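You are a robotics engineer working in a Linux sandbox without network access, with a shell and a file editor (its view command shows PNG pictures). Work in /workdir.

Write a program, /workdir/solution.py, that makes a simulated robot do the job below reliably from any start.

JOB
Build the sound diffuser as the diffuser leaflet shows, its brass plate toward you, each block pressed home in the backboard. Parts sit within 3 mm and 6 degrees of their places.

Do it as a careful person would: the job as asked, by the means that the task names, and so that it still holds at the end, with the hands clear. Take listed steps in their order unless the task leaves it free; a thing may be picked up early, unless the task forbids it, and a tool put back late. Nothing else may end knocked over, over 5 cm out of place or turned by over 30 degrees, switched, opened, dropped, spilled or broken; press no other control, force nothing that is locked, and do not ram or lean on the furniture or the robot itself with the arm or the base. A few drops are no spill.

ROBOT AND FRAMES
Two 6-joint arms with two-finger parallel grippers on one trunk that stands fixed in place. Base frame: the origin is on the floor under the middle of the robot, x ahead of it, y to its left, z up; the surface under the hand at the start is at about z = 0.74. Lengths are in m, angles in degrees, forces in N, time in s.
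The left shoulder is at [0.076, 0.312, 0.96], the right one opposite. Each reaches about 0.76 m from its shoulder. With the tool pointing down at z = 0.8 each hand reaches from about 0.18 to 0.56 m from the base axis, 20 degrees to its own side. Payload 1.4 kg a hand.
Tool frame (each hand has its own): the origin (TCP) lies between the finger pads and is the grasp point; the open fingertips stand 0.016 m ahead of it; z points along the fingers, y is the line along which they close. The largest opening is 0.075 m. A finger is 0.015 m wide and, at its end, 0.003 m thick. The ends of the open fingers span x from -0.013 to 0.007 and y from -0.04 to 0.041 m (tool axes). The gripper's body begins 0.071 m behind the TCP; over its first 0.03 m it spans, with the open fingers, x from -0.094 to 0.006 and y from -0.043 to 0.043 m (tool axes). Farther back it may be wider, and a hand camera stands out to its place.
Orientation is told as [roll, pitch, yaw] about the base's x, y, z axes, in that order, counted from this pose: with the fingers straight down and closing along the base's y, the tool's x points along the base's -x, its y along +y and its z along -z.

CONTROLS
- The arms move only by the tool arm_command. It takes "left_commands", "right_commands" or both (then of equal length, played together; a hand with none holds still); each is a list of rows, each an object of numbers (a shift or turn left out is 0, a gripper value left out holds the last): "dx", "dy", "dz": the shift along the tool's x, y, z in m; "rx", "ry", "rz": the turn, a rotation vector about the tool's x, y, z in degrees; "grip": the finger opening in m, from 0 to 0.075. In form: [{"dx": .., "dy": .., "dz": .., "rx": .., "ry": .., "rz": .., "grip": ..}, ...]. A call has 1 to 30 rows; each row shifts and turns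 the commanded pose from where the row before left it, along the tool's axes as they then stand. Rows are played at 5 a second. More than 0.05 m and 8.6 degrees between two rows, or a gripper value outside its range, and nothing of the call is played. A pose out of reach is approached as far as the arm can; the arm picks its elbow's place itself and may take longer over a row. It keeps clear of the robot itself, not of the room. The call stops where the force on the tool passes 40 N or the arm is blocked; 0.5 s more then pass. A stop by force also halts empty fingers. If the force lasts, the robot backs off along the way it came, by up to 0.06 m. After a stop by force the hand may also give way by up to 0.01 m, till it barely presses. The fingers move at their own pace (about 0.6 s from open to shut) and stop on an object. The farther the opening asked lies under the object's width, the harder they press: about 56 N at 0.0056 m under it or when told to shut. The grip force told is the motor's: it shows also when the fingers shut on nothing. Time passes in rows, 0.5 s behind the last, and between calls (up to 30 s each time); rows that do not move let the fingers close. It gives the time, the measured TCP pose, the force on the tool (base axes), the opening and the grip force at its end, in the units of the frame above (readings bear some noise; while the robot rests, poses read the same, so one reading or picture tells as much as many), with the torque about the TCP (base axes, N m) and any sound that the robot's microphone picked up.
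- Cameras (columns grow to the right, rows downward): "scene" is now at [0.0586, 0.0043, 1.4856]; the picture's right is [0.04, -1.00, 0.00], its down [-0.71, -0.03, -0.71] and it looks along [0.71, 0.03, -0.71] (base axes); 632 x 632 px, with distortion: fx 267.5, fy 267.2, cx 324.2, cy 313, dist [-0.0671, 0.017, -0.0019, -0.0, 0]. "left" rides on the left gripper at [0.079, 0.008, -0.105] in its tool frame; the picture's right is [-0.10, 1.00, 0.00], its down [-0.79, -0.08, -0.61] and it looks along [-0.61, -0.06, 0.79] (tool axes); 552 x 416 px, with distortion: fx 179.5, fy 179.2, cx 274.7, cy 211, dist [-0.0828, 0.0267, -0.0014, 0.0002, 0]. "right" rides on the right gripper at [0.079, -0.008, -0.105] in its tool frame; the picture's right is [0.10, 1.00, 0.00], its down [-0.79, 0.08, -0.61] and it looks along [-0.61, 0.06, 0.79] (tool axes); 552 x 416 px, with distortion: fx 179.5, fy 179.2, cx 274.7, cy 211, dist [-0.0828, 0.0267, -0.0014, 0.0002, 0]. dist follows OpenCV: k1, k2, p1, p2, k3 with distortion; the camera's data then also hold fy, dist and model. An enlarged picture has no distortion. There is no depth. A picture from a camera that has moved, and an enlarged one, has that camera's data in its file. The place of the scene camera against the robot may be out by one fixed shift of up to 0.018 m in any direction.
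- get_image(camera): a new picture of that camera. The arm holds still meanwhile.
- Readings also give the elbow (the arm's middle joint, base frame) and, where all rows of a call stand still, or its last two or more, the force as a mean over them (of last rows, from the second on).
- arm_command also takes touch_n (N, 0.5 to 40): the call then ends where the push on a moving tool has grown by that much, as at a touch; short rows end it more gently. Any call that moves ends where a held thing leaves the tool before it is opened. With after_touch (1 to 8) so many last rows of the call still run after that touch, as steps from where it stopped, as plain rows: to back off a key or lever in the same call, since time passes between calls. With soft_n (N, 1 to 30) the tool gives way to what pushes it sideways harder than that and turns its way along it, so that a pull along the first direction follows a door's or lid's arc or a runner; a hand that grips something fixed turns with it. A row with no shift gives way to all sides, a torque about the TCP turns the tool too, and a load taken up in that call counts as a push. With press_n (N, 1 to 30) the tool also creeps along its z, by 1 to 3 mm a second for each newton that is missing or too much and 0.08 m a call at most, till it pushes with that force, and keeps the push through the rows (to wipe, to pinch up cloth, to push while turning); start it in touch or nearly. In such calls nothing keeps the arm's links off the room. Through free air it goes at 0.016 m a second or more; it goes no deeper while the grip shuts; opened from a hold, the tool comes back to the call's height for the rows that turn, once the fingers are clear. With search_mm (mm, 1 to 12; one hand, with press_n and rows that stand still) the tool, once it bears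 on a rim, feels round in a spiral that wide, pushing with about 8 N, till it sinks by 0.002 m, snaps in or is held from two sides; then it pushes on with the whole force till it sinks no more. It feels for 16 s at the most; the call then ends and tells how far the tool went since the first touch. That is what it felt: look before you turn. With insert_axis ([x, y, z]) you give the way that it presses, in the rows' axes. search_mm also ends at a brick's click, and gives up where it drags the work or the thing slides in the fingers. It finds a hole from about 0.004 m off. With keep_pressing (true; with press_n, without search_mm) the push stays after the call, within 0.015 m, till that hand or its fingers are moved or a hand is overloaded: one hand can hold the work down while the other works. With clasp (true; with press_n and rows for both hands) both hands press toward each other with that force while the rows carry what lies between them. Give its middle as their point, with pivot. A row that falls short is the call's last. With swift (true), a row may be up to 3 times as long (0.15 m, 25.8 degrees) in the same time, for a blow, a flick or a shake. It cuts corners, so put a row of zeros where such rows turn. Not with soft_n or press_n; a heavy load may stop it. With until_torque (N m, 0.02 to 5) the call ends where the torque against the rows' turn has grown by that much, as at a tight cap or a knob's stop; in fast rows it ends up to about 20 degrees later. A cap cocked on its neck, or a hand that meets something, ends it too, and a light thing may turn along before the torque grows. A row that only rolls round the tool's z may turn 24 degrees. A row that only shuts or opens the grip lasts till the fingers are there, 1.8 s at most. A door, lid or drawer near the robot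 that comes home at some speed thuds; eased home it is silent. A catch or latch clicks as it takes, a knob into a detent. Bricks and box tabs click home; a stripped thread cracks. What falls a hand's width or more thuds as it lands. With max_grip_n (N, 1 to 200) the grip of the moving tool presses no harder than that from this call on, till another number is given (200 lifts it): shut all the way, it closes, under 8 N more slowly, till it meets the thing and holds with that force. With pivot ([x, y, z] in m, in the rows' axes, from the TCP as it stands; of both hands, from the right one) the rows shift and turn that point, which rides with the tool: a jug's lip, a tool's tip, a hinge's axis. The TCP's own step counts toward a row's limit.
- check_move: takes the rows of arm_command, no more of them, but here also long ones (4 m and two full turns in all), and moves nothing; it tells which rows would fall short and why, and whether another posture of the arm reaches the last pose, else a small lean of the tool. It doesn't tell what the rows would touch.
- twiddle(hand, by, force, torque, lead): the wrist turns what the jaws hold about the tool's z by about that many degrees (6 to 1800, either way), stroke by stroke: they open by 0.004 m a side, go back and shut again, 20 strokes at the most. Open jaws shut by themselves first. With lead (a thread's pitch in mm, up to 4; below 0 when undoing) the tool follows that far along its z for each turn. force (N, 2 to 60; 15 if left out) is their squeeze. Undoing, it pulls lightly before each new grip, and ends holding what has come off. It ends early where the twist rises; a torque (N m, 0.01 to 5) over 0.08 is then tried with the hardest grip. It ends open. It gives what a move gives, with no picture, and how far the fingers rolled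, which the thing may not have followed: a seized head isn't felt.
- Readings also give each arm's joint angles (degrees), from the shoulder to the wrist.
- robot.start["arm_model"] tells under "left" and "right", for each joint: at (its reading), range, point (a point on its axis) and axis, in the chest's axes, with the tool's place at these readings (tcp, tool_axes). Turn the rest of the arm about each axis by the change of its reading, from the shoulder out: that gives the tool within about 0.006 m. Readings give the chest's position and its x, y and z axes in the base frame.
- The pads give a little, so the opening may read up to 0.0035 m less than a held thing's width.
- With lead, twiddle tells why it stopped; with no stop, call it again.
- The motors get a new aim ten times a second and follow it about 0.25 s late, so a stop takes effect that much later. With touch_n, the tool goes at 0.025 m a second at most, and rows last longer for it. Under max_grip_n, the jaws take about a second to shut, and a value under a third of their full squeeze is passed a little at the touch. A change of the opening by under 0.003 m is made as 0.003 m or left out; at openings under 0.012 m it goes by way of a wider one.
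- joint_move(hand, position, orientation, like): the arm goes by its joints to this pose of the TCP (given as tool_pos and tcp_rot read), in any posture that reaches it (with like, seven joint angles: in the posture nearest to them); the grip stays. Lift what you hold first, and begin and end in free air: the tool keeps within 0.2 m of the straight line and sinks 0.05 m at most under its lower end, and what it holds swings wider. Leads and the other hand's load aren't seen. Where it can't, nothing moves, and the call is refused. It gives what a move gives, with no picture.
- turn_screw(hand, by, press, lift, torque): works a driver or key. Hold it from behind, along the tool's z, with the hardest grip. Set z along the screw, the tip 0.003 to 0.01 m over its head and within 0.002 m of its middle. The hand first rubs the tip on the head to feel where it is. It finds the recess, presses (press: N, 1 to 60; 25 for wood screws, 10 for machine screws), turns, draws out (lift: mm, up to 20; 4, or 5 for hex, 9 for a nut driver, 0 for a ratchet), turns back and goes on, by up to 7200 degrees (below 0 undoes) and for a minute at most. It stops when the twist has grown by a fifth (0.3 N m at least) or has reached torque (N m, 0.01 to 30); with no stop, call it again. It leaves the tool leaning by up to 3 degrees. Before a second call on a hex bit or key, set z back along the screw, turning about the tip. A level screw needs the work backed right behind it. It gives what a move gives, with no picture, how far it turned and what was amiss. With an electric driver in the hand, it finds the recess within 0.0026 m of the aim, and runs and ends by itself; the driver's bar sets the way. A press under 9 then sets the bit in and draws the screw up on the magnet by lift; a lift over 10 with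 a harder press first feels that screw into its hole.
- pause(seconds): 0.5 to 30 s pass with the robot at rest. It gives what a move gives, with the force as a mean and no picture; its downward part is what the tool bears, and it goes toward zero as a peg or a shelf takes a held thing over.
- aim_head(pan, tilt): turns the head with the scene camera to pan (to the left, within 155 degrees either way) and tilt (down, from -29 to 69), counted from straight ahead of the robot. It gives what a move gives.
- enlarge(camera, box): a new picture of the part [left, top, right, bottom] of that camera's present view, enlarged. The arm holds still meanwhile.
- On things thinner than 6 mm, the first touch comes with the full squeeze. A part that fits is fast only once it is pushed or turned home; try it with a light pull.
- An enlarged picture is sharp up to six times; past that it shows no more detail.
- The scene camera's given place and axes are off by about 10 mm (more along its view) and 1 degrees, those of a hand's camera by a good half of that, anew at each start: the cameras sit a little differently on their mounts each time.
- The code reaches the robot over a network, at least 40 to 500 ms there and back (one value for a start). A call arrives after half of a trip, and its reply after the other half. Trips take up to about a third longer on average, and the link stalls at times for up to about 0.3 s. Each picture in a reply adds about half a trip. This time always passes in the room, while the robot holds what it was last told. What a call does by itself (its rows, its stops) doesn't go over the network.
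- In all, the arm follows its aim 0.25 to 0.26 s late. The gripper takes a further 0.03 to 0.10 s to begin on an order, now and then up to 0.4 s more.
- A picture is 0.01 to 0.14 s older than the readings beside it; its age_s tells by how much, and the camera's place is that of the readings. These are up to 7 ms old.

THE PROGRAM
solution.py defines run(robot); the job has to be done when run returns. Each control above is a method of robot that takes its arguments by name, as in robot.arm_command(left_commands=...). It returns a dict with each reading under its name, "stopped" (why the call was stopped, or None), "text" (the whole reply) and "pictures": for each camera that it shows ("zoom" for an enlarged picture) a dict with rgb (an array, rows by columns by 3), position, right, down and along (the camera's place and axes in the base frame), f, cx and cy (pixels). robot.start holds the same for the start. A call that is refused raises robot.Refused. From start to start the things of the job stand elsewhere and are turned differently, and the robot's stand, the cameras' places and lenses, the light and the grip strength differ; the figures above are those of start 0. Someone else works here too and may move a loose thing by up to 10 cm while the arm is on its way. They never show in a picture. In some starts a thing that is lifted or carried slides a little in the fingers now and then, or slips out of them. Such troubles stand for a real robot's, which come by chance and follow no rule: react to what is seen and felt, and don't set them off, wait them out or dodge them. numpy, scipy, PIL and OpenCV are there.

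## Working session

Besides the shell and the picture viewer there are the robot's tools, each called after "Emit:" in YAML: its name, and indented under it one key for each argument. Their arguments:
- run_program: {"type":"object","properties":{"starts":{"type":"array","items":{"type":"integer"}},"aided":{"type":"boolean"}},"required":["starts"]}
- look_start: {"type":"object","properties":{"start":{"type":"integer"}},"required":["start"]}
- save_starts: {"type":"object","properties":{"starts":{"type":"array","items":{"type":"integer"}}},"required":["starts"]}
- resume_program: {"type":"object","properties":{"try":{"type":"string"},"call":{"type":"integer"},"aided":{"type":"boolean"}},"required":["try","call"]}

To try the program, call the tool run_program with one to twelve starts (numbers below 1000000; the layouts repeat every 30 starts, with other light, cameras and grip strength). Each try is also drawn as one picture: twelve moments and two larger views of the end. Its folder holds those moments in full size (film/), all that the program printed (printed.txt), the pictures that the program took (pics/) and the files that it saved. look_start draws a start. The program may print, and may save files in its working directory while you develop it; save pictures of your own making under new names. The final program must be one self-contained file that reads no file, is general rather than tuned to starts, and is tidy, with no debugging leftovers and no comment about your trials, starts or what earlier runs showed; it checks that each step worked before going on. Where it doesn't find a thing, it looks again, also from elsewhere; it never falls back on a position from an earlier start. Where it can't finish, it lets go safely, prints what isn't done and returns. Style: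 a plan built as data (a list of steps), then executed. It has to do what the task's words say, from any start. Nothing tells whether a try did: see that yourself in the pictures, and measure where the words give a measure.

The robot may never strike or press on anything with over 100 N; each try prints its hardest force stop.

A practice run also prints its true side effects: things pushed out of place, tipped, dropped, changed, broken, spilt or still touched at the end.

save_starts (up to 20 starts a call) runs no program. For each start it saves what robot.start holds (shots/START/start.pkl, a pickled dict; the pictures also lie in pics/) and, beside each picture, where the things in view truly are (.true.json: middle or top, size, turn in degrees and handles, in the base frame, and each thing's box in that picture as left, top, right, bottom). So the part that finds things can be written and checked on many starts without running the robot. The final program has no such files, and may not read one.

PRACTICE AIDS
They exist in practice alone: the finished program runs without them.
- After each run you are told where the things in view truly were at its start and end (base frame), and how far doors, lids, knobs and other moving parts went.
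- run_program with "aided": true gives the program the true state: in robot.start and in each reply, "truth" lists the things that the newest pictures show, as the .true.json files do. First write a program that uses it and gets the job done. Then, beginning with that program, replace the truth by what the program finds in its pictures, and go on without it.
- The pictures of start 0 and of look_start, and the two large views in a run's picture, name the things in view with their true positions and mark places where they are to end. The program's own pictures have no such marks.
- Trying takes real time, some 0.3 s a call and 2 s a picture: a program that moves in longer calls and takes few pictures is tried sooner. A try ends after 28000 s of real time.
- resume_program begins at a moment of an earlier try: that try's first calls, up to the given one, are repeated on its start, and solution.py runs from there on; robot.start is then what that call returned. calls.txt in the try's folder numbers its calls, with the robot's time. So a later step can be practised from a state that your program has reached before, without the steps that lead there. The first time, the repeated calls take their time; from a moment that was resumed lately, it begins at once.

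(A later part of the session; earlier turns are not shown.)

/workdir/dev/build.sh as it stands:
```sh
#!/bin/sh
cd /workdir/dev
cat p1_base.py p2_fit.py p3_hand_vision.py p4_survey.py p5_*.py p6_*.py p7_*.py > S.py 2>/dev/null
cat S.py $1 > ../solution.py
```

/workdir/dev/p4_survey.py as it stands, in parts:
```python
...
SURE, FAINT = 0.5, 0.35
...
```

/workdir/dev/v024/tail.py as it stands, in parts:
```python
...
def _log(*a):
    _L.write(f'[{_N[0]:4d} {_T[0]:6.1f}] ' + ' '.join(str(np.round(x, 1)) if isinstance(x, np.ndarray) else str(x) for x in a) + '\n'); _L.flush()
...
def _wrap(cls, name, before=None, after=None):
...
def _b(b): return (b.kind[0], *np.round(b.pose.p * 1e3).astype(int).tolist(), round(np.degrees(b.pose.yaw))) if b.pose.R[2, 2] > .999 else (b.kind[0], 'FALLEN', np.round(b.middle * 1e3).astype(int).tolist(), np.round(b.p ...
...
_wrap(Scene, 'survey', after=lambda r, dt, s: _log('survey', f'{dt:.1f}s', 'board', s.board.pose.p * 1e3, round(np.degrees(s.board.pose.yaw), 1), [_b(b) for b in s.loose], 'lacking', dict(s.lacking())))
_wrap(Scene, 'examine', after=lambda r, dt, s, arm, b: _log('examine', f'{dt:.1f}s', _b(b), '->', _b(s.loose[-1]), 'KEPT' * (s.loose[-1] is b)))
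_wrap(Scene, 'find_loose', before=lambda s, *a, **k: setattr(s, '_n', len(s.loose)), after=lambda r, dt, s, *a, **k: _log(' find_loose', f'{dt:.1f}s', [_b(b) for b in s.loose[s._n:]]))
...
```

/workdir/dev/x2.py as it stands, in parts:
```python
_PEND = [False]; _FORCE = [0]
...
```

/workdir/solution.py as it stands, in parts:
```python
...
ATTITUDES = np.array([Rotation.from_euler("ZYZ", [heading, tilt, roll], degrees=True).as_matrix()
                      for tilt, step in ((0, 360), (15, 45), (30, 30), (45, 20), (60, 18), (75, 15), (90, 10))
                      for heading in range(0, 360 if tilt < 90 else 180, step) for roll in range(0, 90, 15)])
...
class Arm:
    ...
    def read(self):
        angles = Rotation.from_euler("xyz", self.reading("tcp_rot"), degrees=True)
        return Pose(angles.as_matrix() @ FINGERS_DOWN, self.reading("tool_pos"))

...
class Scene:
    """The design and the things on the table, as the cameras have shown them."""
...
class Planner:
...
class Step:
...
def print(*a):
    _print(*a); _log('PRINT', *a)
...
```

```bash
cd /workdir/dev; cat p7_c_job.py; cat x1b.py x2.py
```

```text
# ---------------------------------------------------------------- the job

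TRIES = 12
STIR = np.array([[-3, 0, -5], [0, 3, -5], [3, 0, -5], [0, -3, -5], [-3, 0, -5], [0, 0, -3.0]])
PRESS_FORCES = (20, 25, 30)


class Job:
    def __init__(self, robot):
        self.link = Link(robot)
        self.arms, self.scene = self.link.arms, Scene(self.link)
        self.planner = Planner(self.scene)
        self.pressed = Counter()

    @property
    def board(self):
        return self.scene.board

    # ------------------------------------------------------------ moving and looking about

    def travel(self, arm, goal, grip=None):
        """Takes the tool over everything to a pose above the goal, by the highest of the routes that it reaches."""
        if abs(goal.yaw - arm.tool.yaw) > np.radians(150):
            self.park(arm)
        points = gripper_points(round(max(arm.gap, grip or 0), 3), arm.side)
        if arm.held:
            points = np.vstack([points, block_points(arm.held)])
        relief = Relief(self.scene.obstacles(), CLEAR)
        for lowest, step in ((OVER_ALL, 0.04), (0.0, 0.025))[bool(arm.held):]:
            poses = route(arm.tool, goal, points, relief, lowest)
            if arm.reaches(poses[1:]) and np.isfinite(arm.strain(poses[-1:])).all():
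                break
        if not arm.reaches(poses[-1:]):
            raise Trouble(f"the {arm.hand} hand has no way to {goal.p.round(3)}")
        if poses[0].p[2] > arm.tool.p[2] + 0.004:
            arm.move(poses[0], step=0.025, rests=0)
        arm.forget_sighting()
        arm.move(*poses[1:], step=step, grip=grip)

    def park(self, arm):
        goal = leaning([0.30, 0.40 * arm.side, 1.0], 25)
        if np.linalg.norm(arm.tool.p - goal.p) > 0.03:
            self.travel(arm, goal)

    def park_other(self, arm):
        self.park(self.arms[arm is self.arms[0]])

    def clear_view(self):
        for arm in sorted(self.arms, key=lambda arm: abs(arm.tool.p[1])):
            self.park(arm)

    def calibrate(self, arm):
        """Finds how the camera sits on the hand and what the hand's readings are off by."""
        front = self.scene.tray.pose.p[0] - TRAY[0] / 2
        for back, aside in ((0.15, 0.22), (0.18, 0.28), (0.2, 0.16)):
            self.travel(arm, leaning([front - back, aside * arm.side, OVER_ALL], 0), grip=0.075)
            arm.mount = arm.given_mount
            mount = mount_from_fingertips(arm.view(TIP_BOX), arm.gap)
            if mount:
                arm.mount = mount
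                self.travel(arm, leaning([front - 0.05, self.board.pose.p[1] + 0.17 * arm.side, OVER_ALL + 0.03], 10))
                self.scene.look(arm, target=self.board, wide=True)
                return self.park(arm)
        raise Trouble(f"the {arm.hand} fingertips were not found in the hand's picture")

    def search_by_hand(self):
        """Looks with the hands' cameras, behind the backboard and beside it, for blocks that the head does not see."""
        for arm in self.arms:
            for ahead, aside, tilt, yaw in ((-0.02, 0.27, 15, -55), (-0.1, 0.3, 5, 0)):
                if self.scene.lacking() and not arm.held:
                    position = self.board.pose.apply([ahead, aside * arm.side, 0.19])
                    self.travel(arm, leaning(position, tilt, np.radians(yaw) * arm.side))
                    self.scene.find_loose([self.scene.look(arm)])
            self.park(arm)

    # ------------------------------------------------------------ taking a block and letting it go

    def examine_new_blocks(self):
        """Takes a close look at each block that has fallen or been moved."""
        for block in [block for block in self.scene.loose if not block.examined]:
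            arm, tool = self.planner.viewpoint(block)
            self.park_other(arm)
            self.travel(arm, tool, grip=WIDE_OPEN)
            self.scene.examine(arm, block)

    def pick(self, take):
        arm, block, grip = take.arm, take.block, take.grip
        block.pose = take.pose
        self.planner.failures.append(take.tool)
        clear = block.corners()[:, 2].max() - take.tool.p[2] + 0.026
        self.park_other(arm)
        self.travel(arm, take.tool.shifted((clear + 0.022) * Z), grip=take.opening)
        for height, step in ((clear, 0.02), (0.001, 0.01)):
            self.scene.look(arm, target=block)
            arm.move((block.pose @ grip).shifted(height * Z), step=step)
        goal, miss = block.pose @ grip, np.zeros(3)
        for _ in range(3):
            before, miss = miss, arm.tool.p - goal.p
            if abs(miss[2] - 0.0005) < 0.003 and np.abs(miss).max() < 0.004:
                break
            overshot = miss @ before < 0
            arm.move(goal.shifted(0.5 * overshot * miss), step=0.006)
        if np.linalg.norm(arm.tool.p - goal.p) < 0.008:
            arm.set_grip(0.0)
        if not arm.grips_block:
            block.doubted = True
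            raise Trouble(f"the fingers did not get hold of the {block.name}")
        self.planner.failures.pop()
        self.scene.loose.remove(block)
        arm.held, self.link.snapped = Block(block.kind, squared_up(arm.tool.inverse() @ block.pose)), False

    def release(self, arm, opening=OPEN):
        arm.held = None
        arm.set_grip(opening)

    def put_down(self, arm, near):
        """Puts the held block on a free spot of the table. If it has turned in the fingers, the place is chosen anew."""
        self.park_other(arm)
        for _ in range(3):
            place, before = self.planner.place_for(arm, near), arm.held.pose
            self.travel(arm, (place.release @ before.inverse()).shifted(0.025 * Z))
            self.scene.check_load(arm, arm.view())
            if np.all(np.abs(before.twist_to(arm.held.pose)) < np.repeat([0.004, np.radians(3)], 3)):
                break
        tool = place.release @ arm.held.pose.inverse()
        arm.move(tool.shifted(0.01 * Z), step=0.01)
        arm.move(tool.shifted(-0.003 * Z), step=0.004, free=False)
        block = Block(arm.held.kind, place.rest)
        block.put_down = True
        self.scene.loose.append(block)
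        self.release(arm, OPEN + 0.008)

    def fetch(self, kind, cell):
        """Gives the arm that holds a block for the cell. First it sets right what has fallen or is in the way."""
        for arm in self.arms:
            if arm.held and self.planner.grip_serves(arm, cell):
                return arm
            if arm.held:
                self.put_down(arm, self.board.seat(cell).p[1] if arm.held.kind == kind else 0.45 * arm.side)
        for _ in range(TRIES):
            self.examine_new_blocks()
            take = self.planner.next_take(kind, cell)
            if not take:
                break
            self.pick(take)
            if take.near is None:
                return take.arm
            self.put_down(take.arm, take.near)
        raise Trouble(f"no hand can bring any {kind} block to its socket")

    # ------------------------------------------------------------ seating a block

    def gates(self, cell):
        """The heights over the seat at which the block must be well aligned, each with the best offset there.

        These are the tops of the neighbours, and last the socket's rim. A push of the leaning tool drives the block
        outward, so the tenon is brought down on the near side of its socket.
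        """
        tops = {(row - cell[0], column - cell[1], 0): HEIGHTS[kind] for (row, column), kind in self.board.seated.items()
                if max(abs(row - cell[0]), abs(column - cell[1])) == 1}
        gates = []
        for top in sorted(set(tops.values()), reverse=True):
            steps = np.array([step for step in tops if tops[step] == top])
            beside = steps[np.abs(steps).sum(axis=1) == 1]
            away = np.where(beside.any(axis=0), beside.sum(axis=0), 0.5 * np.sign(steps.sum(axis=0)))
            gates.append((top, 0.0012 * away - 0.0005 * X))
        return gates + [(TENON, -0.0013 * X)]

    def off_seat(self, arm, cell):
        return self.board.seat(cell).inverse().apply(arm.load().pose.p)

    def lower(self, arm, cell):
        """Brings the held block down between its neighbours until its tenon is in the socket.

        Where it is off its line or held up, it is lifted a little and brought down anew, wider of what held it.
        """
        def tool_for(offset):
            return self.board.seat(cell) @ Pose(np.eye(3), offset) @ arm.held.pose.inverse()

        def passed(top):
            return top - (0.0045 if top == TENON else 0.003)

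        if np.all(np.abs(self.off_seat(arm, cell)) < 0.005):
            return
        gates, expected = self.gates(cell), np.inf
        self.park_other(arm)
        self.travel(arm, tool_for((gates[0][0] + 0.02) * Z))
        for _ in range(12 + 4 * len(gates)):
            if self.link.snapped:
                return
            self.scene.look(arm, target=self.board)
            here = self.off_seat(arm, cell)
            ahead = [(top, aside) for top, aside in gates if here[2] > passed(top)]
            if not ahead:
                return
            if not self.planner.grip_serves(arm, cell):
                raise Trouble(f"the {arm.held.name} has slid too far in the fingers")
            top, aside = ahead[0]
            over, miss, held_up = here[2] - top, np.abs(here - aside)[:2].max(), here[2] > expected
            if held_up and top != TENON:
                aside[:] = np.clip(1.5 * aside, -0.003, 0.003)
            if held_up or over < 0.010 and miss > (0.003 if over > 0.0015 else 0.002):
                level = here[2] if over > 0.010 else top
                arm.move(arm.tool.shifted((level + 0.016 - here[2]) * Z), step=0.01)
                arm.move(tool_for(aside + (level + 0.005) * Z), step=0.008)
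                expected = np.inf
            elif over > 0.010:
                level, step = (top + 0.022, 0.015) if over > 0.035 else (top + 0.005, 0.01)
                arm.move(tool_for(aside + level * Z), step=step)
                expected = level + 0.007
            else:
                arm.move(tool_for(aside + (top - 0.008) * Z), step=0.004, free=False)
                if top == TENON and self.off_seat(arm, cell)[2] > top - 0.005:
                    arm.push(arm.load().pose.p, *STIR)
                expected = passed(top)
        raise Trouble(f"the {arm.held.name} did not go into its socket")

    def press(self, arm):
        """Pushes the block down, a little harder each time, until it is heard to snap home."""
        way = 0.12 * unit((arm.tool.p - arm.kinematics.points[0]) * [1, 1, 0]) - Z
        for force in PRESS_FORCES:
            arm.push(arm.load().pose.p, *np.outer([force, force, force, 4], way), step=0.022, rests=0)
            if self.link.snapped:
                break
        arm.relax()

    def seat(self, kind, cell):
        """Seats a block. One that gives no snap is let go, found anew and pressed again; then it must be home."""
        if cell in self.board.seated:
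            return
        arm = self.fetch(kind, cell)
        try:
            self.lower(arm, cell)
            self.press(arm)
            self.pressed[cell] += 1
        finally:
            home = self.link.snapped or self.pressed[cell] > 2
            if home and np.abs(self.off_seat(arm, cell)[:2]).max() < PITCH / 2:
                self.board.seated[cell] = kind
                self.release(arm)
        if arm.held:
            self.scene.loose.append(arm.load())
            self.scene.loose[-1].doubted = True
            self.release(arm)
            raise Trouble(f"the {kind} block did not snap home")

    # ------------------------------------------------------------ working through a plan

    def let_go_of_strays(self):
        """Opens each hand that has no proper hold of a block."""
        for arm in self.arms:
            if not arm.grips_block:
                arm.held = None
            if not arm.held and (arm.gap < OPEN - 0.003 or arm.reading("finger_force") > 5):
                self.release(arm, np.clip(arm.gap + 0.012, OPEN, 0.075))

    def regroup(self):
        """After a trouble: draws back and looks at everything again."""
        self.let_go_of_strays()
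        self.clear_view()
        if self.board:
            self.scene.survey()
            self.search_by_hand()
            self.scene.add_faint_finds()

    def give_up(self):
        """Puts down what the hands hold and moves them clear, as far as that can be done."""
        for _ in range(3):
            try:
                self.let_go_of_strays()
                for arm in self.arms:
                    if arm.held:
                        self.put_down(arm, arm.tool.p[1])
                return self.clear_view()
            except Trouble as trouble:
                print(f"Let go: {trouble}")

    def work_through(self, steps):
        """Does the steps in their order, each until it works; gives those that are left undone."""
        for index, step in enumerate(steps):
            for attempt in range(TRIES):
                try:
                    if attempt:
                        self.regroup()
                    step.action(*step.arguments)
                    break
                except Trouble as trouble:
                    print(f"{step.name}: {trouble}")
            else:
                return steps[index:]
        return []


@dataclass
class Step:
    name: str
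    action: object
    arguments: tuple = ()


def preparation(job):
    return [Step("Move the hands out of view", job.clear_view),
            Step("Read the leaflet", job.scene.read_leaflet),
            Step("Find the backboard and the blocks", job.scene.survey),
            *(Step(f"Calibrate the {arm.hand} hand", job.calibrate, (arm,)) for arm in job.arms),
            Step("Look for hidden blocks", job.search_by_hand)]


def assembly(job):
    """The leaflet's steps: kind by kind from the shortest up, and within a kind from the back row forward."""
    design = job.scene.design
    return [*(Step(f"Seat the {kind} block of row {cell[0] + 1}, column {cell[1] + 1}", job.seat, (kind, cell))
              for kind in HEIGHTS for cell in sorted(design) if design[cell] == kind),
            Step("Move the hands clear", job.clear_view),
            Step("Check the diffuser", job.scene.check_diffuser)]


def run(robot):
    job = Job(robot)
    undone = job.work_through(preparation(job))
    undone = undone + assembly(job) if undone else job.work_through(assembly(job))
    if undone:
        job.give_up()
        print("Not done:", "; ".join(step.name for step in undone))
    else:
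        print("The diffuser is built.")

_RNG = [None]; _DROP = {}
_play = Link.play
def _play2(link, arm, rows, may_stall=False):
    if _RNG[0] is None: _RNG[0] = np.random.default_rng(int(abs(link.robot.start['left_tool_pos'][0]) * 1e4) + 7); _DROP['left'] = 4
    if arm.held and _DROP.get('at') is not None:
        if _DROP['at'] < len(rows):
            rows = [dict(r) for r in rows[:_DROP['at'] + 1]] + [{'dz': 0.0}]; rows[-2]['grip'] = 0.055; _DROP['at'] = None; _DROP['left'] -= 1
            _log('INJECT drop'); link.readings = link.call('arm_command', **{arm.hand + '_commands': rows}); arm.angles = arm.angles_at(arm.read)
            for each in [arm]: each.aim = each.aim0
            for r in rows: arm.aim = arm.aim @ Pose(turn(np.radians([r.get(k, 0) for k in ('rx', 'ry', 'rz')])), np.array([r.get(k, 0) for k in ('dx', 'dy', 'dz')]))
            if link.readings['stopped']:
                for each in link.arms: each.aim = each.read
                arm.aim_checks = np.zeros(6)
            raise Trouble('injected drop')
        _DROP['at'] -= len(rows)
    _play(link, arm, rows, may_stall)
Link.play = _play2
_wrap(Arm, 'move', before=lambda arm, *a, **k: setattr(arm, 'aim0', arm.aim))
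_wrap(Scene, 'look', before=lambda *a, **k: _DROP.__setitem__('at', None))
_wrap(Scene, 'check_load', before=lambda *a, **k: _DROP.__setitem__('at', None))

_PEND = [False]; _FORCE = [0]
def _arm_drop(r, dt, job, take):
    if not take.block.standing: _FORCE[0] = 0
    _DROP['at'] = int(_RNG[0].integers(3, 10)) if _PEND[0] and take.near is None else None
    if _DROP['at'] is not None: _PEND[0] = False; _FORCE[0] = 1
_wrap(Job, 'pick', after=_arm_drop)
_tk = Planner.takes
def _tk2(self, block, near):
    takes = list(_tk(self, block, near))
    rolled = [t for t in takes if abs(t.grip.R[1, 1]) < 0.99 and t.opening < 0.06]
    if _FORCE[0] and not block.standing and not block.put_down and rolled: return rolled
    return takes
Planner.takes = _tk2
_as = assembly
def assembly(job):
    steps = _as(job); out = []
    for k in (0, 4, 8, 11, 12):
        out += [Step('arm', lambda: (_PEND.__setitem__(0, True), _FORCE.__setitem__(0, 0))), steps[k]]
    return out + [steps[-2]]
```

```bash
cd /workdir/dev; python3 - <<'E'
s=open('tail.py').read()
s=s.replace("""_wrap(Scene, 'examine', after=lambda r, dt, s, arm, b: _log('examine', f'{dt:.1f}s', _b(b), '->', _b(s.loose[-1]), 'KEPT' * (s.loose[-1] is b)))""",
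"""_wrap(Scene, 'examine', before=lambda s, *a: setattr(s, '_m', len(s.loose) - 1), after=lambda r, dt, s, arm, b: _log('examine', f'{dt:.1f}s', _b(b), 'FAINT' * b.faint, '->', [_b(x) for x in s.loose[s._m:]], 'KEPT' * (b in s.loose)))""")
open('tail.py','w').write(s)
E
cat > x3.py <<'E'

# the head's sure searches and the hands' searches fail after a drop
_fl = Scene.find_loose
def _fl2(self, views, attitudes=ATTITUDES, like=None, least=SURE):
    if like is None and least == SURE and attitudes is ATTITUDES: return
    return _fl(self, views, attitudes, like, least)
Scene.find_loose = _fl2
Planner.takes = _tk
_as3 = _as
def assembly(job):
    steps = _as3(job); out = []
    for k in (0, 4, 8):
        out += [Step('arm', lambda: (_PEND.__setitem__(0, True), _FORCE.__setitem__(0, 0))), steps[k]]
    return out + [steps[-2]]
E
cat tail.py x1b.py x2.py x3.py > e15.py; ./build.sh e15.py; python3 -c "import ast;ast.parse(open('/workdir/solution.py').read())"
```

```text
(no output)
```

Emit:
run_program:
  starts: [2,3,4]
  aided: true

```text
start 2: the program ran to its end; ended at 335 s after 191 calls; force stops 0; side effects: none; picture: runs/031_start2/film.png
truly, at the start (base frame, m): short block middle [0.45, 0.22, 0.768], turned -93.0 degrees; tall block middle [0.61, -0.29, 0.793], turned -93.0 degrees; medium block middle [0.53, -0.215, 0.781], turned -91.0 degrees; tall block middle [0.51, 0.295, 0.793], turned -90.0 degrees; short block middle [0.45, -0.215, 0.768], turned -89.0 degrees; medium block middle [0.45, 0.145, 0.781], turned -83.0 degrees; extra tall block middle [0.53, 0.22, 0.806], turned -86.0 degrees; short block middle [0.53, 0.145, 0.768], turned -88.0 degrees; extra tall block middle [0.51, -0.365, 0.806], turned -83.0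 degrees; tall block middle [0.45, -0.29, 0.793], turned -94.0 degrees; short block middle [0.61, 0.145, 0.768], turned -95.0 degrees; extra tall block middle [0.61, 0.22, 0.806], turned -88.0 degrees; medium block middle [0.61, -0.215, 0.781], turned -96.0 degrees; tall block middle [0.53, -0.29, 0.793], turned -97.0 degrees; diffuser backboard middle [0.52, -0.035, 0.761], turned -90.0 degrees; diffuser tray middle [0.56, -0.035, 0.751], turned -90.0 degrees
truly, at the end (base frame, m): short block middle [0.45, 0.22, 0.768], turned -93.0 degrees; tall block middle [0.561, -0.119, 0.804], turned -90.0 degrees; medium block middle [0.561, -0.077, 0.791], turned -90.0 degrees; tall block middle [0.51, 0.295, 0.793], turned -90.0 degrees; short block middle [0.45, -0.215, 0.768], turned -89.0 degrees; medium block middle [0.45, 0.145, 0.781], turned -83.0 degrees; extra tall block middle [0.53, 0.22, 0.806], turned -86.0 degrees; short block middle [0.53, 0.145, 0.768], turned -88.0 degrees; extra tall block middle [0.364, -0.451, 0.796], turned -90.0 degrees; tall block middle [0.45, -0.29, 0.793], turned -94.0 degrees; short block middle [0.561, 0.007, 0.779], turned -90.0 degrees; extra tall block middle [0.61, 0.22, 0.806], turned -88.0 degrees; medium block middle [0.648, -0.17, 0.77], turned 4.0 degrees; tall block middle [0.528, -0.293, 0.793], turned -106.0 degrees; reel deck zero button middle [0.258, 0.625, 0.894], slid to -0.0 (shut 0.0, open 0.002); reel deck stop button middle [0.216, 0.625, 0.894], slid to -0.0 (shut 0.0, open 0.002)
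truly, parts that move: reel deck zero button slides from 0 (shut) to 2 (open) mm: -0 at the start, -0 to -0 on the way, -0 at the end; reel deck stop button slides from 0 (shut) to 2 (open) mm: -0 at the start, -0 to -0 on the way, -0 at the end
Seat the short block of row 1, column 2: injected drop
Seat the medium block of row 1, column 4: injected drop
Seat the tall block of row 1, column 5: injected drop
The diffuser is built.

start 3: the program ran to its end; ended at 354 s after 204 calls; force stops 0; side effects: none; picture: runs/031_start3/film.png
truly, at the start (base frame, m): short block middle [0.45, 0.22, 0.768], turned -93.0 degrees; tall block middle [0.61, -0.29, 0.793], turned -93.0 degrees; medium block middle [0.53, -0.215, 0.781], turned -91.0 degrees; tall block middle [0.51, 0.295, 0.793], turned -90.0 degrees; short block middle [0.45, -0.215, 0.768], turned -89.0 degrees; medium block middle [0.45, 0.145, 0.781], turned -83.0 degrees; extra tall block middle [0.53, 0.22, 0.806], turned -86.0 degrees; short block middle [0.53, 0.145, 0.768], turned -88.0 degrees; extra tall block middle [0.51, -0.365, 0.806], turned -83.0 degrees; tall block middle [0.45, -0.29, 0.793], turned -94.0 degrees; short block middle [0.61, 0.145, 0.768], turned -95.0 degrees; extra tall block middle [0.61, 0.22, 0.806], turned -88.0 degrees; medium block middle [0.61, -0.215, 0.781], turned -96.0 degrees; tall block middle [0.53, -0.29, 0.793], turned -97.0 degrees; diffuser backboard middle [0.52, -0.035, 0.761], turned -90.0 degrees; diffuser tray middle [0.56, -0.035, 0.751], turned -90.0 degrees
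truly, at the end (base frame, m): short block middle [0.45, 0.22, 0.768], turned -93.0 degrees; tall block middle [0.365, -0.096, 0.783], turned -30.0 degrees; medium block middle [0.362, -0.391, 0.771], turned -88.0 degrees; tall block middle [0.51, 0.295, 0.793], turned -90.0 degrees; short block middle [0.45, -0.215, 0.768], turned -89.0 degrees; medium block middle [0.45, 0.145, 0.781], turned -83.0 degrees; extra tall block middle [0.53, 0.22, 0.806], turned -86.0 degrees; short block middle [0.53, 0.145, 0.768], turned -88.0 degrees; extra tall block middle [0.51, -0.365, 0.806], turned -83.0 degrees; tall block middle [0.562, -0.119, 0.804], turned -90.0 degrees; short block middle [0.562, 0.007, 0.779], turned -89.0 degrees; extra tall block middle [0.61, 0.22, 0.806], turned -88.0 degrees; medium block middle [0.562, -0.077, 0.791], turned -90.0 degrees; tall block middle [0.53, -0.29, 0.793], turned -96.0 degrees
truly, parts that move: reel deck zero button slides from 0 (shut) to 2 (open) mm: -0 at the start, -0 to -0 on the way, -0 at the end
Seat the short block of row 1, column 2: injected drop
Seat the medium block of row 1, column 4: injected drop
Seat the tall block of row 1, column 5: injected drop
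The diffuser is built.

start 4: the program ran to its end; ended at 312 s after 184 calls; force stops 0; side effects: none; picture: runs/031_start4/film.png
truly, at the start (base frame, m): short block middle [0.45, 0.22, 0.768], turned -93.0 degrees; tall block middle [0.61, -0.29, 0.793], turned -93.0 degrees; medium block middle [0.53, -0.215, 0.781], turned -91.0 degrees; tall block middle [0.51, 0.295, 0.793], turned -90.0 degrees; short block middle [0.45, -0.215, 0.768], turned -89.0 degrees; medium block middle [0.45, 0.145, 0.781], turned -83.0 degrees; extra tall block middle [0.53, 0.22, 0.806], turned -86.0 degrees; short block middle [0.53, 0.145, 0.768], turned -88.0 degrees; extra tall block middle [0.51, -0.365, 0.806], turned -83.0 degrees; tall block middle [0.45, -0.29, 0.793], turned -94.0 degrees; short block middle [0.61, 0.145, 0.768], turned -95.0 degrees; extra tall block middle [0.61, 0.22, 0.806], turned -88.0 degrees; medium block middle [0.61, -0.215, 0.781], turned -96.0 degrees; tall block middle [0.53, -0.29, 0.793], turned -97.0 degrees; reel deck zero button middle [0.258, 0.625, 0.894], slid to -0.0 (shut 0.0, open 0.002); reel deck stop button middle [0.216, 0.625, 0.894], slid to -0.0 (shut 0.0, open 0.002)
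truly, at the end (base frame, m): short block middle [0.562, 0.007, 0.779], turned -90.0 degrees; tall block middle [0.562, -0.119, 0.804], turned -90.0 degrees; medium block middle [0.53, -0.215, 0.781], turned -91.0 degrees; tall block middle [0.51, 0.295, 0.793], turned -90.0 degrees; short block middle [0.45, -0.215, 0.768], turned -89.0 degrees; medium block middle [0.45, 0.145, 0.781], turned -83.0 degrees; extra tall block middle [0.53, 0.22, 0.806], turned -86.0 degrees; short block middle [0.532, 0.143, 0.768], turned -88.0 degrees; extra tall block middle [0.51, -0.365, 0.806], turned -83.0 degrees; tall block middle [0.45, -0.29, 0.793], turned -94.0 degrees; short block middle [0.61, 0.145, 0.768], turned -95.0 degrees; extra tall block middle [0.61, 0.22, 0.806], turned -88.0 degrees; medium block middle [0.562, -0.077, 0.791], turned -90.0 degrees; tall block middle [0.53, -0.29, 0.793], turned -97.0 degrees; reel deck zero button middle [0.258, 0.625, 0.894], slid to -0.0 (shut 0.0, open 0.002); reel deck stop button middle [0.216, 0.625, 0.894], slid to -0.0 (shut 0.0, open 0.002)
truly, parts that move: reel deck zero button slides from 0 (shut) to 2 (open) mm: -0 at the start, -0 to -0 on the way, -0 at the end; reel deck stop button slides from 0 (shut) to 2 (open) mm: -0 at the start, -0 to -0 on the way, -0 at the end
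Seat the short block of row 1, column 2: injected drop
Seat the medium block of row 1, column 4: injected drop
Seat the medium block of row 1, column 4: the medium block is not where it was
Seat the tall block of row 1, column 5: injected drop
The diffuser is built.
```

```bash
cd /workdir; for s in 2 3 4; do echo == $s; grep -v -E "move|look|push|grip |check" runs/031_start$s/log.txt | cut -c1-230 | grep -v survey | head -70; done
```

```text
== 2
[   7    5.1]  find_loose 7.1s [('t', 463, -288, 762, -4), ('e', 523, -363, 762, 5), ('t', 543, -288, 762, 81), ('e', 542, 224, 762, 3), ('e', 621, 224, 762, 1), ('m', 543, -212, 762, -3), ('m', 462, 150, 762, 9), ('t', 623, -288,
[   7    5.1] calibrate
[  12   23.7] calibrate
[  17   31.0] search_by_hand
[  17   31.0] choose ('short', (0, 1)) 0.3s left ('s', 622, 149, 762, -2) yaw -2 slant 35 z [0.57, -0.02, -0.82] tib [-5.  0. 23.] open 0.052 cost 7.5 near None
[  17   31.0] pick
[  23   40.8] lower
[  24   42.3] INJECT drop
[  25   43.4] PRINT Seat the short block of row 1, column 2: injected drop
[  25   43.4] regroup
[  27   47.1] ODD short block [0.611, 0.143, 0.768] yaw -95.0 tilt 0
[  31   47.1] search_by_hand
[  43   66.4]  find_loose 5.9s [('s', 622, 146, 762, -3)]
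[  45   76.0]  find_loose 1.9s [('s', 623, 146, 762, -5)]
[  45   76.0] examine 2.2s ('s', 622, 146, 762, -3) FAINT -> [('s', 623, 146, 762, -5)] 
[  45   76.0] choose ('short', (0, 1)) 0.3s left ('s', 623, 146, 762, -5) yaw -5 slant 35 z [0.57, -0.05, -0.82] tib [-5.  0. 23.] open 0.052 cost 5.0 near None
[  45   76.0] pick
[  51   86.2] lower
[  59   99.3] press
[  60  103.2]    !! arm_command ['heard: snap'] 
[  62  105.4] choose ('medium', (0, 3)) 0.4s right ('m', 623, -213, 762, -7) yaw -7 slant 30 z [0.5, -0.06, -0.87] tib [-5.  0. 40.] open 0.052 cost 0.1 near None
[  62  105.4] pick
[  70  120.6] lower
[  71  121.6] INJECT drop
[  72  122.9] PRINT Seat the medium block of row 1, column 4: injected drop
[  72  122.9] regroup
[  74  126.4] ODD medium block [0.649, -0.17, 0.77] yaw 4.0 tilt 90
[  78  126.4] search_by_hand
[  90  145.3]  find_loose 5.2s [('m', 'FALLEN', [660, -161, 770], [-0.06, 1.0, 0.0])]
[  92  154.4]  find_loose 2.0s [('m', 'FALLEN', [661, -161, 770], [-0.07, 1.0, 0.0])]
[  92  154.4] examine 2.3s ('m', 'FALLEN', [660, -161, 770], [-0.06, 1.0, 0.0]) FAINT -> [('m', 'FALLEN', [661, -161, 770], [-0.07, 1.0, 0.0])] 
[  92  154.4] choose ('medium', (0, 3)) 3.5s right ('m', 543, -212, 762, 0) yaw -0 slant 25 z [0.42, -0.0, -0.91] tib [-5.  0. 40.] open 0.052 cost -0.3 near None
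[  92  154.4] pick
[  98  168.2] lower
[ 108  180.9] press
[ 109  184.6]    !! arm_command ['heard: snap'] 
[ 111  186.8] choose ('tall', (0, 4)) 0.6s right ('t', 623, -288, 762, -4) yaw -4 slant 30 z [0.5, -0.04, -0.87] tib [-5.  0. 73.] open 0.052 cost 0.9 near None
[ 111  186.8] pick
[ 118  196.5] lower
[ 119  197.8] INJECT drop
[ 120  200.1] PRINT Seat the tall block of row 1, column 5: injected drop
[ 120  200.1] regroup
[ 122  203.4] ODD tall block [0.563, -0.23, 0.77] yaw -76.0 tilt 90
[ 122  203.4] ODD tall block [0.528, -0.293, 0.793] yaw -106.0 tilt 0
[ 126  203.4] search_by_hand
[ 138  222.2]  find_loose 5.5s [('t', 'FALLEN', [573, -233, 770], [-0.27, -0.96, -0.0])]
[ 140  230.9]  find_loose 2.1s [('t', 'FALLEN', [574, -232, 770], [-0.26, -0.96, -0.0])]
[ 140  230.9] examine 2.4s ('t', 'FALLEN', [573, -233, 770], [-0.27, -0.96, -0.0]) FAINT -> [('t', 'FALLEN', [574, -232, 770], [-0.26, -0.96, -0.0])] 
[ 140  230.9] choose ('tall', (0, 4)) 20.6s right ('e', 523, -362, 762, 7) yaw 7 slant 25 z [0.42, 0.05, -0.91] tib [-3.   0.  93.8] open 0.055999999999999994 cost 1.1 near -0.45
[ 140  230.9] pick
[ 146  261.2] put_down
[ 146  261.2] place_for 0.1s ('e', 375, -452, 752, 0) yaw 0 slant 25 z [0.43, -0.0, -0.9] cost 0.1
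[ 152  270.1] put at ('e', 375, -452, 752, 0)
[ 154  271.7] ODD extra tall block [0.364, -0.451, 0.796] yaw -90.0 tilt 0
[ 154  271.7]  find_loose 1.2s [('e', 377, -448, 752, 0)]
[ 154  271.7] examine 1.3s ('e', 375, -452, 752, 0)  -> [('e', 377, -448, 752, 0)] 
[ 154  271.7] choose ('tall', (0, 4)) 3.4s right ('t', 'FALLEN', [574, -230, 770], [-0.27, -0.96, -0.0]) yaw 74 slant 25 z [0.12, 0.41, -0.91] tib [ 6.3  0.  40.5] open 0.055999999999999994 cost 12.9 near -0.12
[ 154  271.7] pick
[ 160  286.2] put_down
[ 160  286.2] place_for 0.1s ('t', 374, -212, 752, 90) yaw 90 slant 55 z [-0.0, -0.81, -0.58] cost 9.0
[ 166  296.9] put at ('t', 374, -212, 752, 90)
[ 169  302.5] ODD tall block [0.367, -0.214, 0.783] yaw -90.0 tilt 0
[ 169  302.5]  find_loose 1.2s [('t', 379, -210, 752, 0)]
[ 169  302.5] examine 1.4s ('t', 374, -212, 752, 90)  -> [('t', 379, -210, 752, 0)] 
[ 169  302.5] choose ('tall', (0, 4)) 0.4s right ('t', 379, -210, 752, 0) yaw -0 slant 30 z [0.5, -0.0, -0.87] tib [-5.  0. 73.] open 0.052 cost 0.8 near None
[ 169  302.5] pick
[ 175  311.3] lower
[ 186  323.9] press
[ 187  327.4]    !! arm_command ['heard: snap'] 
[ 191  334.6] PRINT The diffuser is built.
== 3
[   7    5.2]  find_loose 7.6s [('t', 427, -314, 762, -5), ('e', 515, 196, 762, 3), ('e', 594, 194, 762, 0), ('m', 434, 123, 762, 8), ('t', 507, -314, 762, 80), ('m', 587, -240, 762, 80), ('e', 486, -390, 762, 5), ('s', 514, 122, 
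[   7    5.2] calibrate
[  12   24.7] calibrate
[  17   32.1] search_by_hand
[  17   32.1] choose ('short', (0, 1)) 0.4s left ('s', 593, 120, 762, -2) yaw -2 slant 35 z [0.57, -0.02, -0.82] tib [-5.  0. 23.] open 0.052 cost 4.9 near None
[  17   32.1] pick
[  23   41.9] lower
[  24   43.5] INJECT drop
[  25   44.6] PRINT Seat the short block of row 1, column 2: injected drop
[  25   44.6] regroup
[  27   48.5] ODD short block [0.612, 0.142, 0.768] yaw -95.0 tilt 0
[  31   48.5] search_by_hand
[  43   67.1]  find_loose 5.8s [('s', 595, 116, 762, -5)]
[  45   76.6]  find_loose 2.0s [('s', 596, 116, 762, -6)]
[  45   76.6] examine 2.3s ('s', 595, 116, 762, -5) FAINT -> [('s', 596, 116, 762, -6)] 
[  45   76.6] choose ('short', (0, 1)) 0.4s left ('s', 596, 116, 762, -6) yaw -6 slant 35 z [0.57, -0.06, -0.82] tib [-5.  0. 23.] open 0.052 cost 4.9 near None
[  45   76.6] pick
[  51   86.8] lower
[  60   96.9] press
[  61  101.0]    !! arm_command ['heard: snap'] 
[  63  103.2] choose ('medium', (0, 3)) 0.4s right ('m', 589, -243, 762, 82) yaw -8 slant 30 z [0.49, -0.07, -0.87] tib [-5.  0. 40.] open 0.052 cost 0.2 near None
[  63  103.2] pick
[  71  117.9] lower
[  72  119.2] INJECT drop
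[  73  120.6] PRINT Seat the medium block of row 1, column 4: injected drop
[  73  120.6] regroup
[  75  123.7] ODD medium block [0.603, -0.189, 0.781] yaw -95.0 tilt 0
[  79  123.7] search_by_hand
[  91  142.4]  find_loose 5.0s [('m', 580, -215, 762, -6)]
[  93  150.9]  find_loose 2.3s [('m', 581, -215, 762, -6)]
[  93  150.9] examine 2.6s ('m', 580, -215, 762, -6) FAINT -> [('m', 581, -215, 762, -6)] 
[  93  150.9] choose ('medium', (0, 3)) 0.4s right ('m', 581, -215, 762, -6) yaw -6 slant 30 z [0.5, -0.06, -0.87] tib [-5.  0. 40.] open 0.052 cost 0.2 near None
[  93  150.9] pick
[  99  162.0] lower
[ 106  169.9] press
[ 107  173.6]    !! arm_command ['heard: snap'] 
[ 109  175.8] choose ('tall', (0, 4)) 0.5s right ('t', 587, -317, 762, -5) yaw -5 slant 30 z [0.5, -0.04, -0.87] tib [-5.  0. 73.] open 0.052 cost 1.1 near None
[ 109  175.8] pick
[ 116  185.9] lower
[ 117  187.2] INJECT drop
[ 118  188.9] PRINT Seat the tall block of row 1, column 5: injected drop
[ 118  188.9] regroup
[ 120  191.9] ODD tall block [0.662, -0.243, 0.77] yaw -91.0 tilt 90
[ 124  191.9] search_by_hand
[ 136  210.5]  find_loose 5.1s [('t', 'FALLEN', [644, -269, 770], [1.0, -0.04, 0.0])]
[ 138  219.1]  find_loose 1.8s [('t', 'FALLEN', [646, -269, 770], [1.0, -0.04, 0.0])]
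[ 138  219.1] examine 2.1s ('t', 'FALLEN', [644, -269, 770], [1.0, -0.04, 0.0]) FAINT -> [('t', 'FALLEN', [646, -269, 770], [1.0, -0.04, 0.0])] 
[ 138  219.1] choose ('tall', (0, 4)) 13.2s right ('m', 508, -240, 762, -2) yaw -2 slant 15 z [0.26, -0.01, -0.97] tib [-1.8  0.  44.3] open 0.055999999999999994 cost 1.4 near -0.45
[ 138  219.1] pick
[ 144  242.5] put_down
[ 144  242.5] place_for 0.2s ('m', 336, -417, 752, 0) yaw 0 slant 15 z [0.27, 0.0, -0.96] cost 0.4
[ 150  252.3] put at ('m', 336, -417, 752, 0)
[ 152  254.1] ODD medium block [0.362, -0.391, 0.771] yaw -88.0 tilt 0
[ 152  254.1]  find_loose 1.6s [('m', 337, -413, 752, 1)]
[ 152  254.1] examine 2.0s ('m', 336, -417, 752, 0)  -> [('m', 337, -413, 752, 1)] 
[ 152  254.1] choose ('tall', (0, 4)) 3.2s right ('t', 'FALLEN', [646, -269, 770], [1.0, -0.03, 0.0]) yaw -2 slant 45 z [0.71, -0.02, -0.71] tib [-4.9  0.  57.6] open 0.055999999999999994 cost 12.4 near -0.14
[ 152  254.1] pick
[ 158  268.8] put_down
[ 158  268.8] place_for 11.2s ('t', 'FALLEN', [341, -117, 760], [1.0, 0.0, 0.0]) yaw 0 slant 45 z [0.7, 0.0, -0.71] cost 12.9
[ 164  291.6] put at ('t', 'FALLEN', [341, -117, 760], [1.0, 0.0, 0.0])
[ 167  295.4] ODD tall block [0.357, -0.098, 0.76] yaw -89.0 tilt 90
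[ 167  295.4]  find_loose 1.4s [('t', 'FALLEN', [343, -120, 760], [1.0, -0.0, 0.0])]
[ 167  295.4] examine 1.6s ('t', 'FALLEN', [341, -117, 760], [1.0, 0.0, 0.0])  -> [('t', 'FALLEN', [343, -120, 760], [1.0, -0.0, 0.0])] 
[ 167  295.4] choose ('tall', (0, 4)) 2.8s right ('t', 'FALLEN', [343, -120, 760], [1.0, -0.0, 0.0]) yaw -0 slant 15 z [-0.26, 0.0, -0.97] tib [-6.8  0.  39.3] open 0.055999999999999994 cost 11.0 near -0.14
[ 167  295.4] pick
[ 173  307.0] put_down
[ 173  307.0] place_for 0.1s ('t', 341, -117, 752, 60) yaw 60 slant 66 z [0.46, 0.79, -0.41] cost 10.0
[ 179  318.1] put at ('t', 341, -117, 752, 60)
[ 182  323.0] ODD tall block [0.365, -0.096, 0.783] yaw -30.0 tilt 0
[ 182  323.0]  find_loose 1.2s [('t', 346, -117, 752, 60)]
== 4
[   7    4.8]  find_loose 7.6s [('t', 455, -291, 762, -4), ('e', 528, 224, 762, 5), ('e', 517, -365, 762, 7), ('t', 535, -289, 762, -6), ('m', 448, 148, 762, 10), ('e', 606, 224, 762, 2), ('m', 612, -211, 762, 82), ('t', 614, -287
[   7    4.8] calibrate
[  12   25.3] calibrate
[  17   33.2] search_by_hand
[  17   33.2] choose ('short', (0, 1)) 0.3s left ('s', 528, 148, 762, 4) yaw 4 slant 35 z [0.57, 0.04, -0.82] tib [-5.  0. 23.] open 0.052 cost 3.1 near None
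[  17   33.2] pick
[  23   43.1] lower
[  24   44.6] INJECT drop
[  25   46.0] PRINT Seat the short block of row 1, column 2: injected drop
[  25   46.0] regroup
[  27   49.7] ODD short block [0.532, 0.143, 0.768] yaw -88.0 tilt 0
[  31   49.7] search_by_hand
[  43   70.6]  find_loose 5.8s [('s', 530, 146, 762, 3)]
[  45   80.3]  find_loose 1.8s [('s', 530, 145, 762, 2)]
[  45   80.3] examine 2.2s ('s', 530, 146, 762, 3) FAINT -> [('s', 530, 145, 762, 2)] 
[  45   80.3] choose ('short', (0, 1)) 0.4s left ('s', 446, 221, 762, -2) yaw -2 slant 35 z [0.57, -0.02, -0.82] tib [-5.  0. 23.] open 0.052 cost 2.1 near None
[  45   80.3] pick
[  51   90.9] lower
[  58  101.0] press
[  60  109.6]    !! arm_command ['heard: snap'] 
[  62  111.9] choose ('medium', (0, 3)) 0.4s right ('m', 614, -213, 762, 84) yaw -6 slant 30 z [0.5, -0.06, -0.87] tib [-5.  0. 40.] open 0.052 cost 0.1 near None
[  62  111.9] pick
[  70  127.7] lower
[  71  129.1] INJECT drop
[  72  130.4] PRINT Seat the medium block of row 1, column 4: injected drop
[  72  130.4] regroup
[  74  134.1] ODD medium block [0.606, -0.212, 0.781] yaw -96.0 tilt 0
[  78  134.1] search_by_hand
[  90  154.8]  find_loose 4.7s [('m', 609, -209, 762, -5)]
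[  92  163.5]  find_loose 1.6s [('m', 610, -209, 762, -5)]
[  92  163.5] examine 1.9s ('m', 609, -209, 762, -5) FAINT -> [('m', 610, -209, 762, -5)] 
[  92  163.5] choose ('medium', (0, 3)) 0.4s right ('m', 610, -209, 762, -5) yaw -5 slant 30 z [0.5, -0.04, -0.87] tib [-5.  0. 40.] open 0.052 cost 0.0 near None
[  92  163.5] pick
[  96  170.1] ODD medium block [0.656, -0.232, 0.781] yaw -102.0 tilt 0
[  96  170.1] PRINT Seat the medium block of row 1, column 4: the medium block is not where it was
[  96  170.1] regroup
[ 103  176.2] search_by_hand
[ 115  197.0]  find_loose 5.5s [('m', 658, -227, 762, 78)]
[ 117  206.6]  find_loose 2.8s [('m', 659, -228, 762, 79)]
[ 117  206.6] examine 3.1s ('m', 658, -227, 762, 78) FAINT -> [('m', 659, -228, 762, 79)] 
[ 117  206.6] choose ('medium', (0, 3)) 0.5s right ('m', 659, -228, 762, 79) yaw -11 slant 35 z [0.56, -0.11, -0.82] tib [-5.  0. 48.] open 0.052 cost 6.2 near None
[ 117  206.6] pick
[ 123  218.4] lower
[ 130  227.4] press
[ 131  231.6]    !! arm_command ['heard: snap'] 
[ 133  234.1] choose ('tall', (0, 4)) 0.6s right ('t', 615, -288, 762, -3) yaw -3 slant 30 z [0.5, -0.03, -0.87] tib [-5.  0. 73.] open 0.052 cost 0.9 near None
[ 133  234.1] pick
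[ 140  244.2] lower
[ 141  245.6] INJECT drop
[ 142  246.8] PRINT Seat the tall block of row 1, column 5: injected drop
[ 142  246.8] regroup
[ 144  250.0] ODD tall block [0.608, -0.289, 0.793] yaw -94.0 tilt 0
[ 148  250.0] search_by_hand
[ 160  270.8]  find_loose 3.1s [('t', 612, -286, 762, -4)]
[ 162  277.4]  find_loose 1.2s [('t', 612, -286, 762, -3)]
[ 162  277.4] examine 1.4s ('t', 612, -286, 762, -4) FAINT -> [('t', 612, -286, 762, -3)] 
[ 162  277.4] choose ('tall', (0, 4)) 0.3s right ('t', 612, -286, 762, -3) yaw -3 slant 30 z [0.5, -0.03, -0.87] tib [-5.  0. 73.] open 0.052 cost 0.9 near None
[ 162  277.4] pick
[ 168  287.4] lower
[ 179  301.0] press
[ 180  304.7]    !! arm_command ['heard: snap'] 
[ 184  311.7] PRINT The diffuser is built.
```

```bash
cd /workdir/dev; ./build.sh; awk 'length>120 {print FILENAME":"FNR": "length": "$0}' p[1-7]_*.py; python3 - <<'E'
import ast,re,collections
src=open('/workdir/solution.py').read()
t=ast.parse(src)
names=collections.Counter(re.findall(r'[A-Za-z_][A-Za-z_0-9]*',src))
for n in ast.walk(t):
    if isinstance(n,(ast.FunctionDef,ast.ClassDef)) and names[n.name]<2: print('unused',n.name)
    if isinstance(n,ast.Name) and isinstance(n.ctx,ast.Store) and names[n.id]<2: print('unused var',n.id,n.lineno)
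    if isinstance(n,ast.Attribute) and isinstance(n.ctx,ast.Store) and names[n.attr]<2: print('unused attr',n.attr,n.lineno)
for f in ast.walk(t):
    if isinstance(f,ast.FunctionDef):
        st={};ld=set()
        for n in ast.walk(f):
            if isinstance(n,ast.Name):
                if isinstance(n.ctx,ast.Store): st[n.id]=n.lineno
                else: ld.add(n.id)
        for a in f.args.args+f.args.kwonlyargs: st[a.arg]=f.lineno
        for k,l in st.items():
            if k not in ld and k not in('_','self'): print('local unused',f.name,k,l)
E
```

```text
p3_hand_vision.py:78: 122:     """Moves the block to where the picture shows it, if that is close by; gives the count of points and their support."""
p4_survey.py:172: 121:         """The proposals fitted to the picture, each on all that could bear it and with its tenon at the likelier end."""
p4_survey.py:177: 121:                 block = Block(kind, Pose(attitude, view.ground_point(pixel, level) - attitude[:, 2] * HEIGHTS[kind] / 2))
p5_arm.py:242: 121:         """Plays the rows. A stop makes the robot aim both arms at about where they are, a pose out of reach this one."""
p6_plan.py:34: 122:     return np.vstack([box.pose.apply(skin(np.array([[z, *box.low[:2], *box.high[:2]] for z in (box.low[2], box.high[2])]),
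p6_plan.py:93: 121:     options = list(itertools.product(range(-175, 180, 10), {0.0125, height / 2, height - 0.0125}, (0.007, 0.013, 0.022)))
p6_plan.py:112: 121:     """How a block rests on the origin in each attitude, how it may be let go so as to settle like that, and the cost."""
p7_a_scene.py:72: 123:         poses = [upright(*self.board.pose.p[:2], FLOOR_Z, self.board.pose.yaw + yaw) for yaw in np.radians(range(-12, 13))]
p7_b_planner.py:130: 122:                 if slant(tool) < MOST_SLANT and not (skew and overlaps(Block(block.kind, tool @ grip.inverse()), others)):
p7_b_planner.py:131: 125:                     options.append((pose, pose.inverse() @ tool, cost + extra + awkwardness(tool) + self.failure_cost(tool)))
p7_b_planner.py:174: 123:             places = self.places(arm, block, arm.tool, arm.held.pose, ways, 0.2 * arm.side if attitudes is LYING else near)
p7_b_planner.py:188: 121:             holds = [(take, squared_up(take.grip.inverse())) for take in sorted(takes, key=lambda take: take.cost)[:150]]
p7_c_job.py:119: 121:         """Puts the held block on a free spot of the table. If it has turned in the fingers, the place is chosen anew."""
unused run
unused __matmul__
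```

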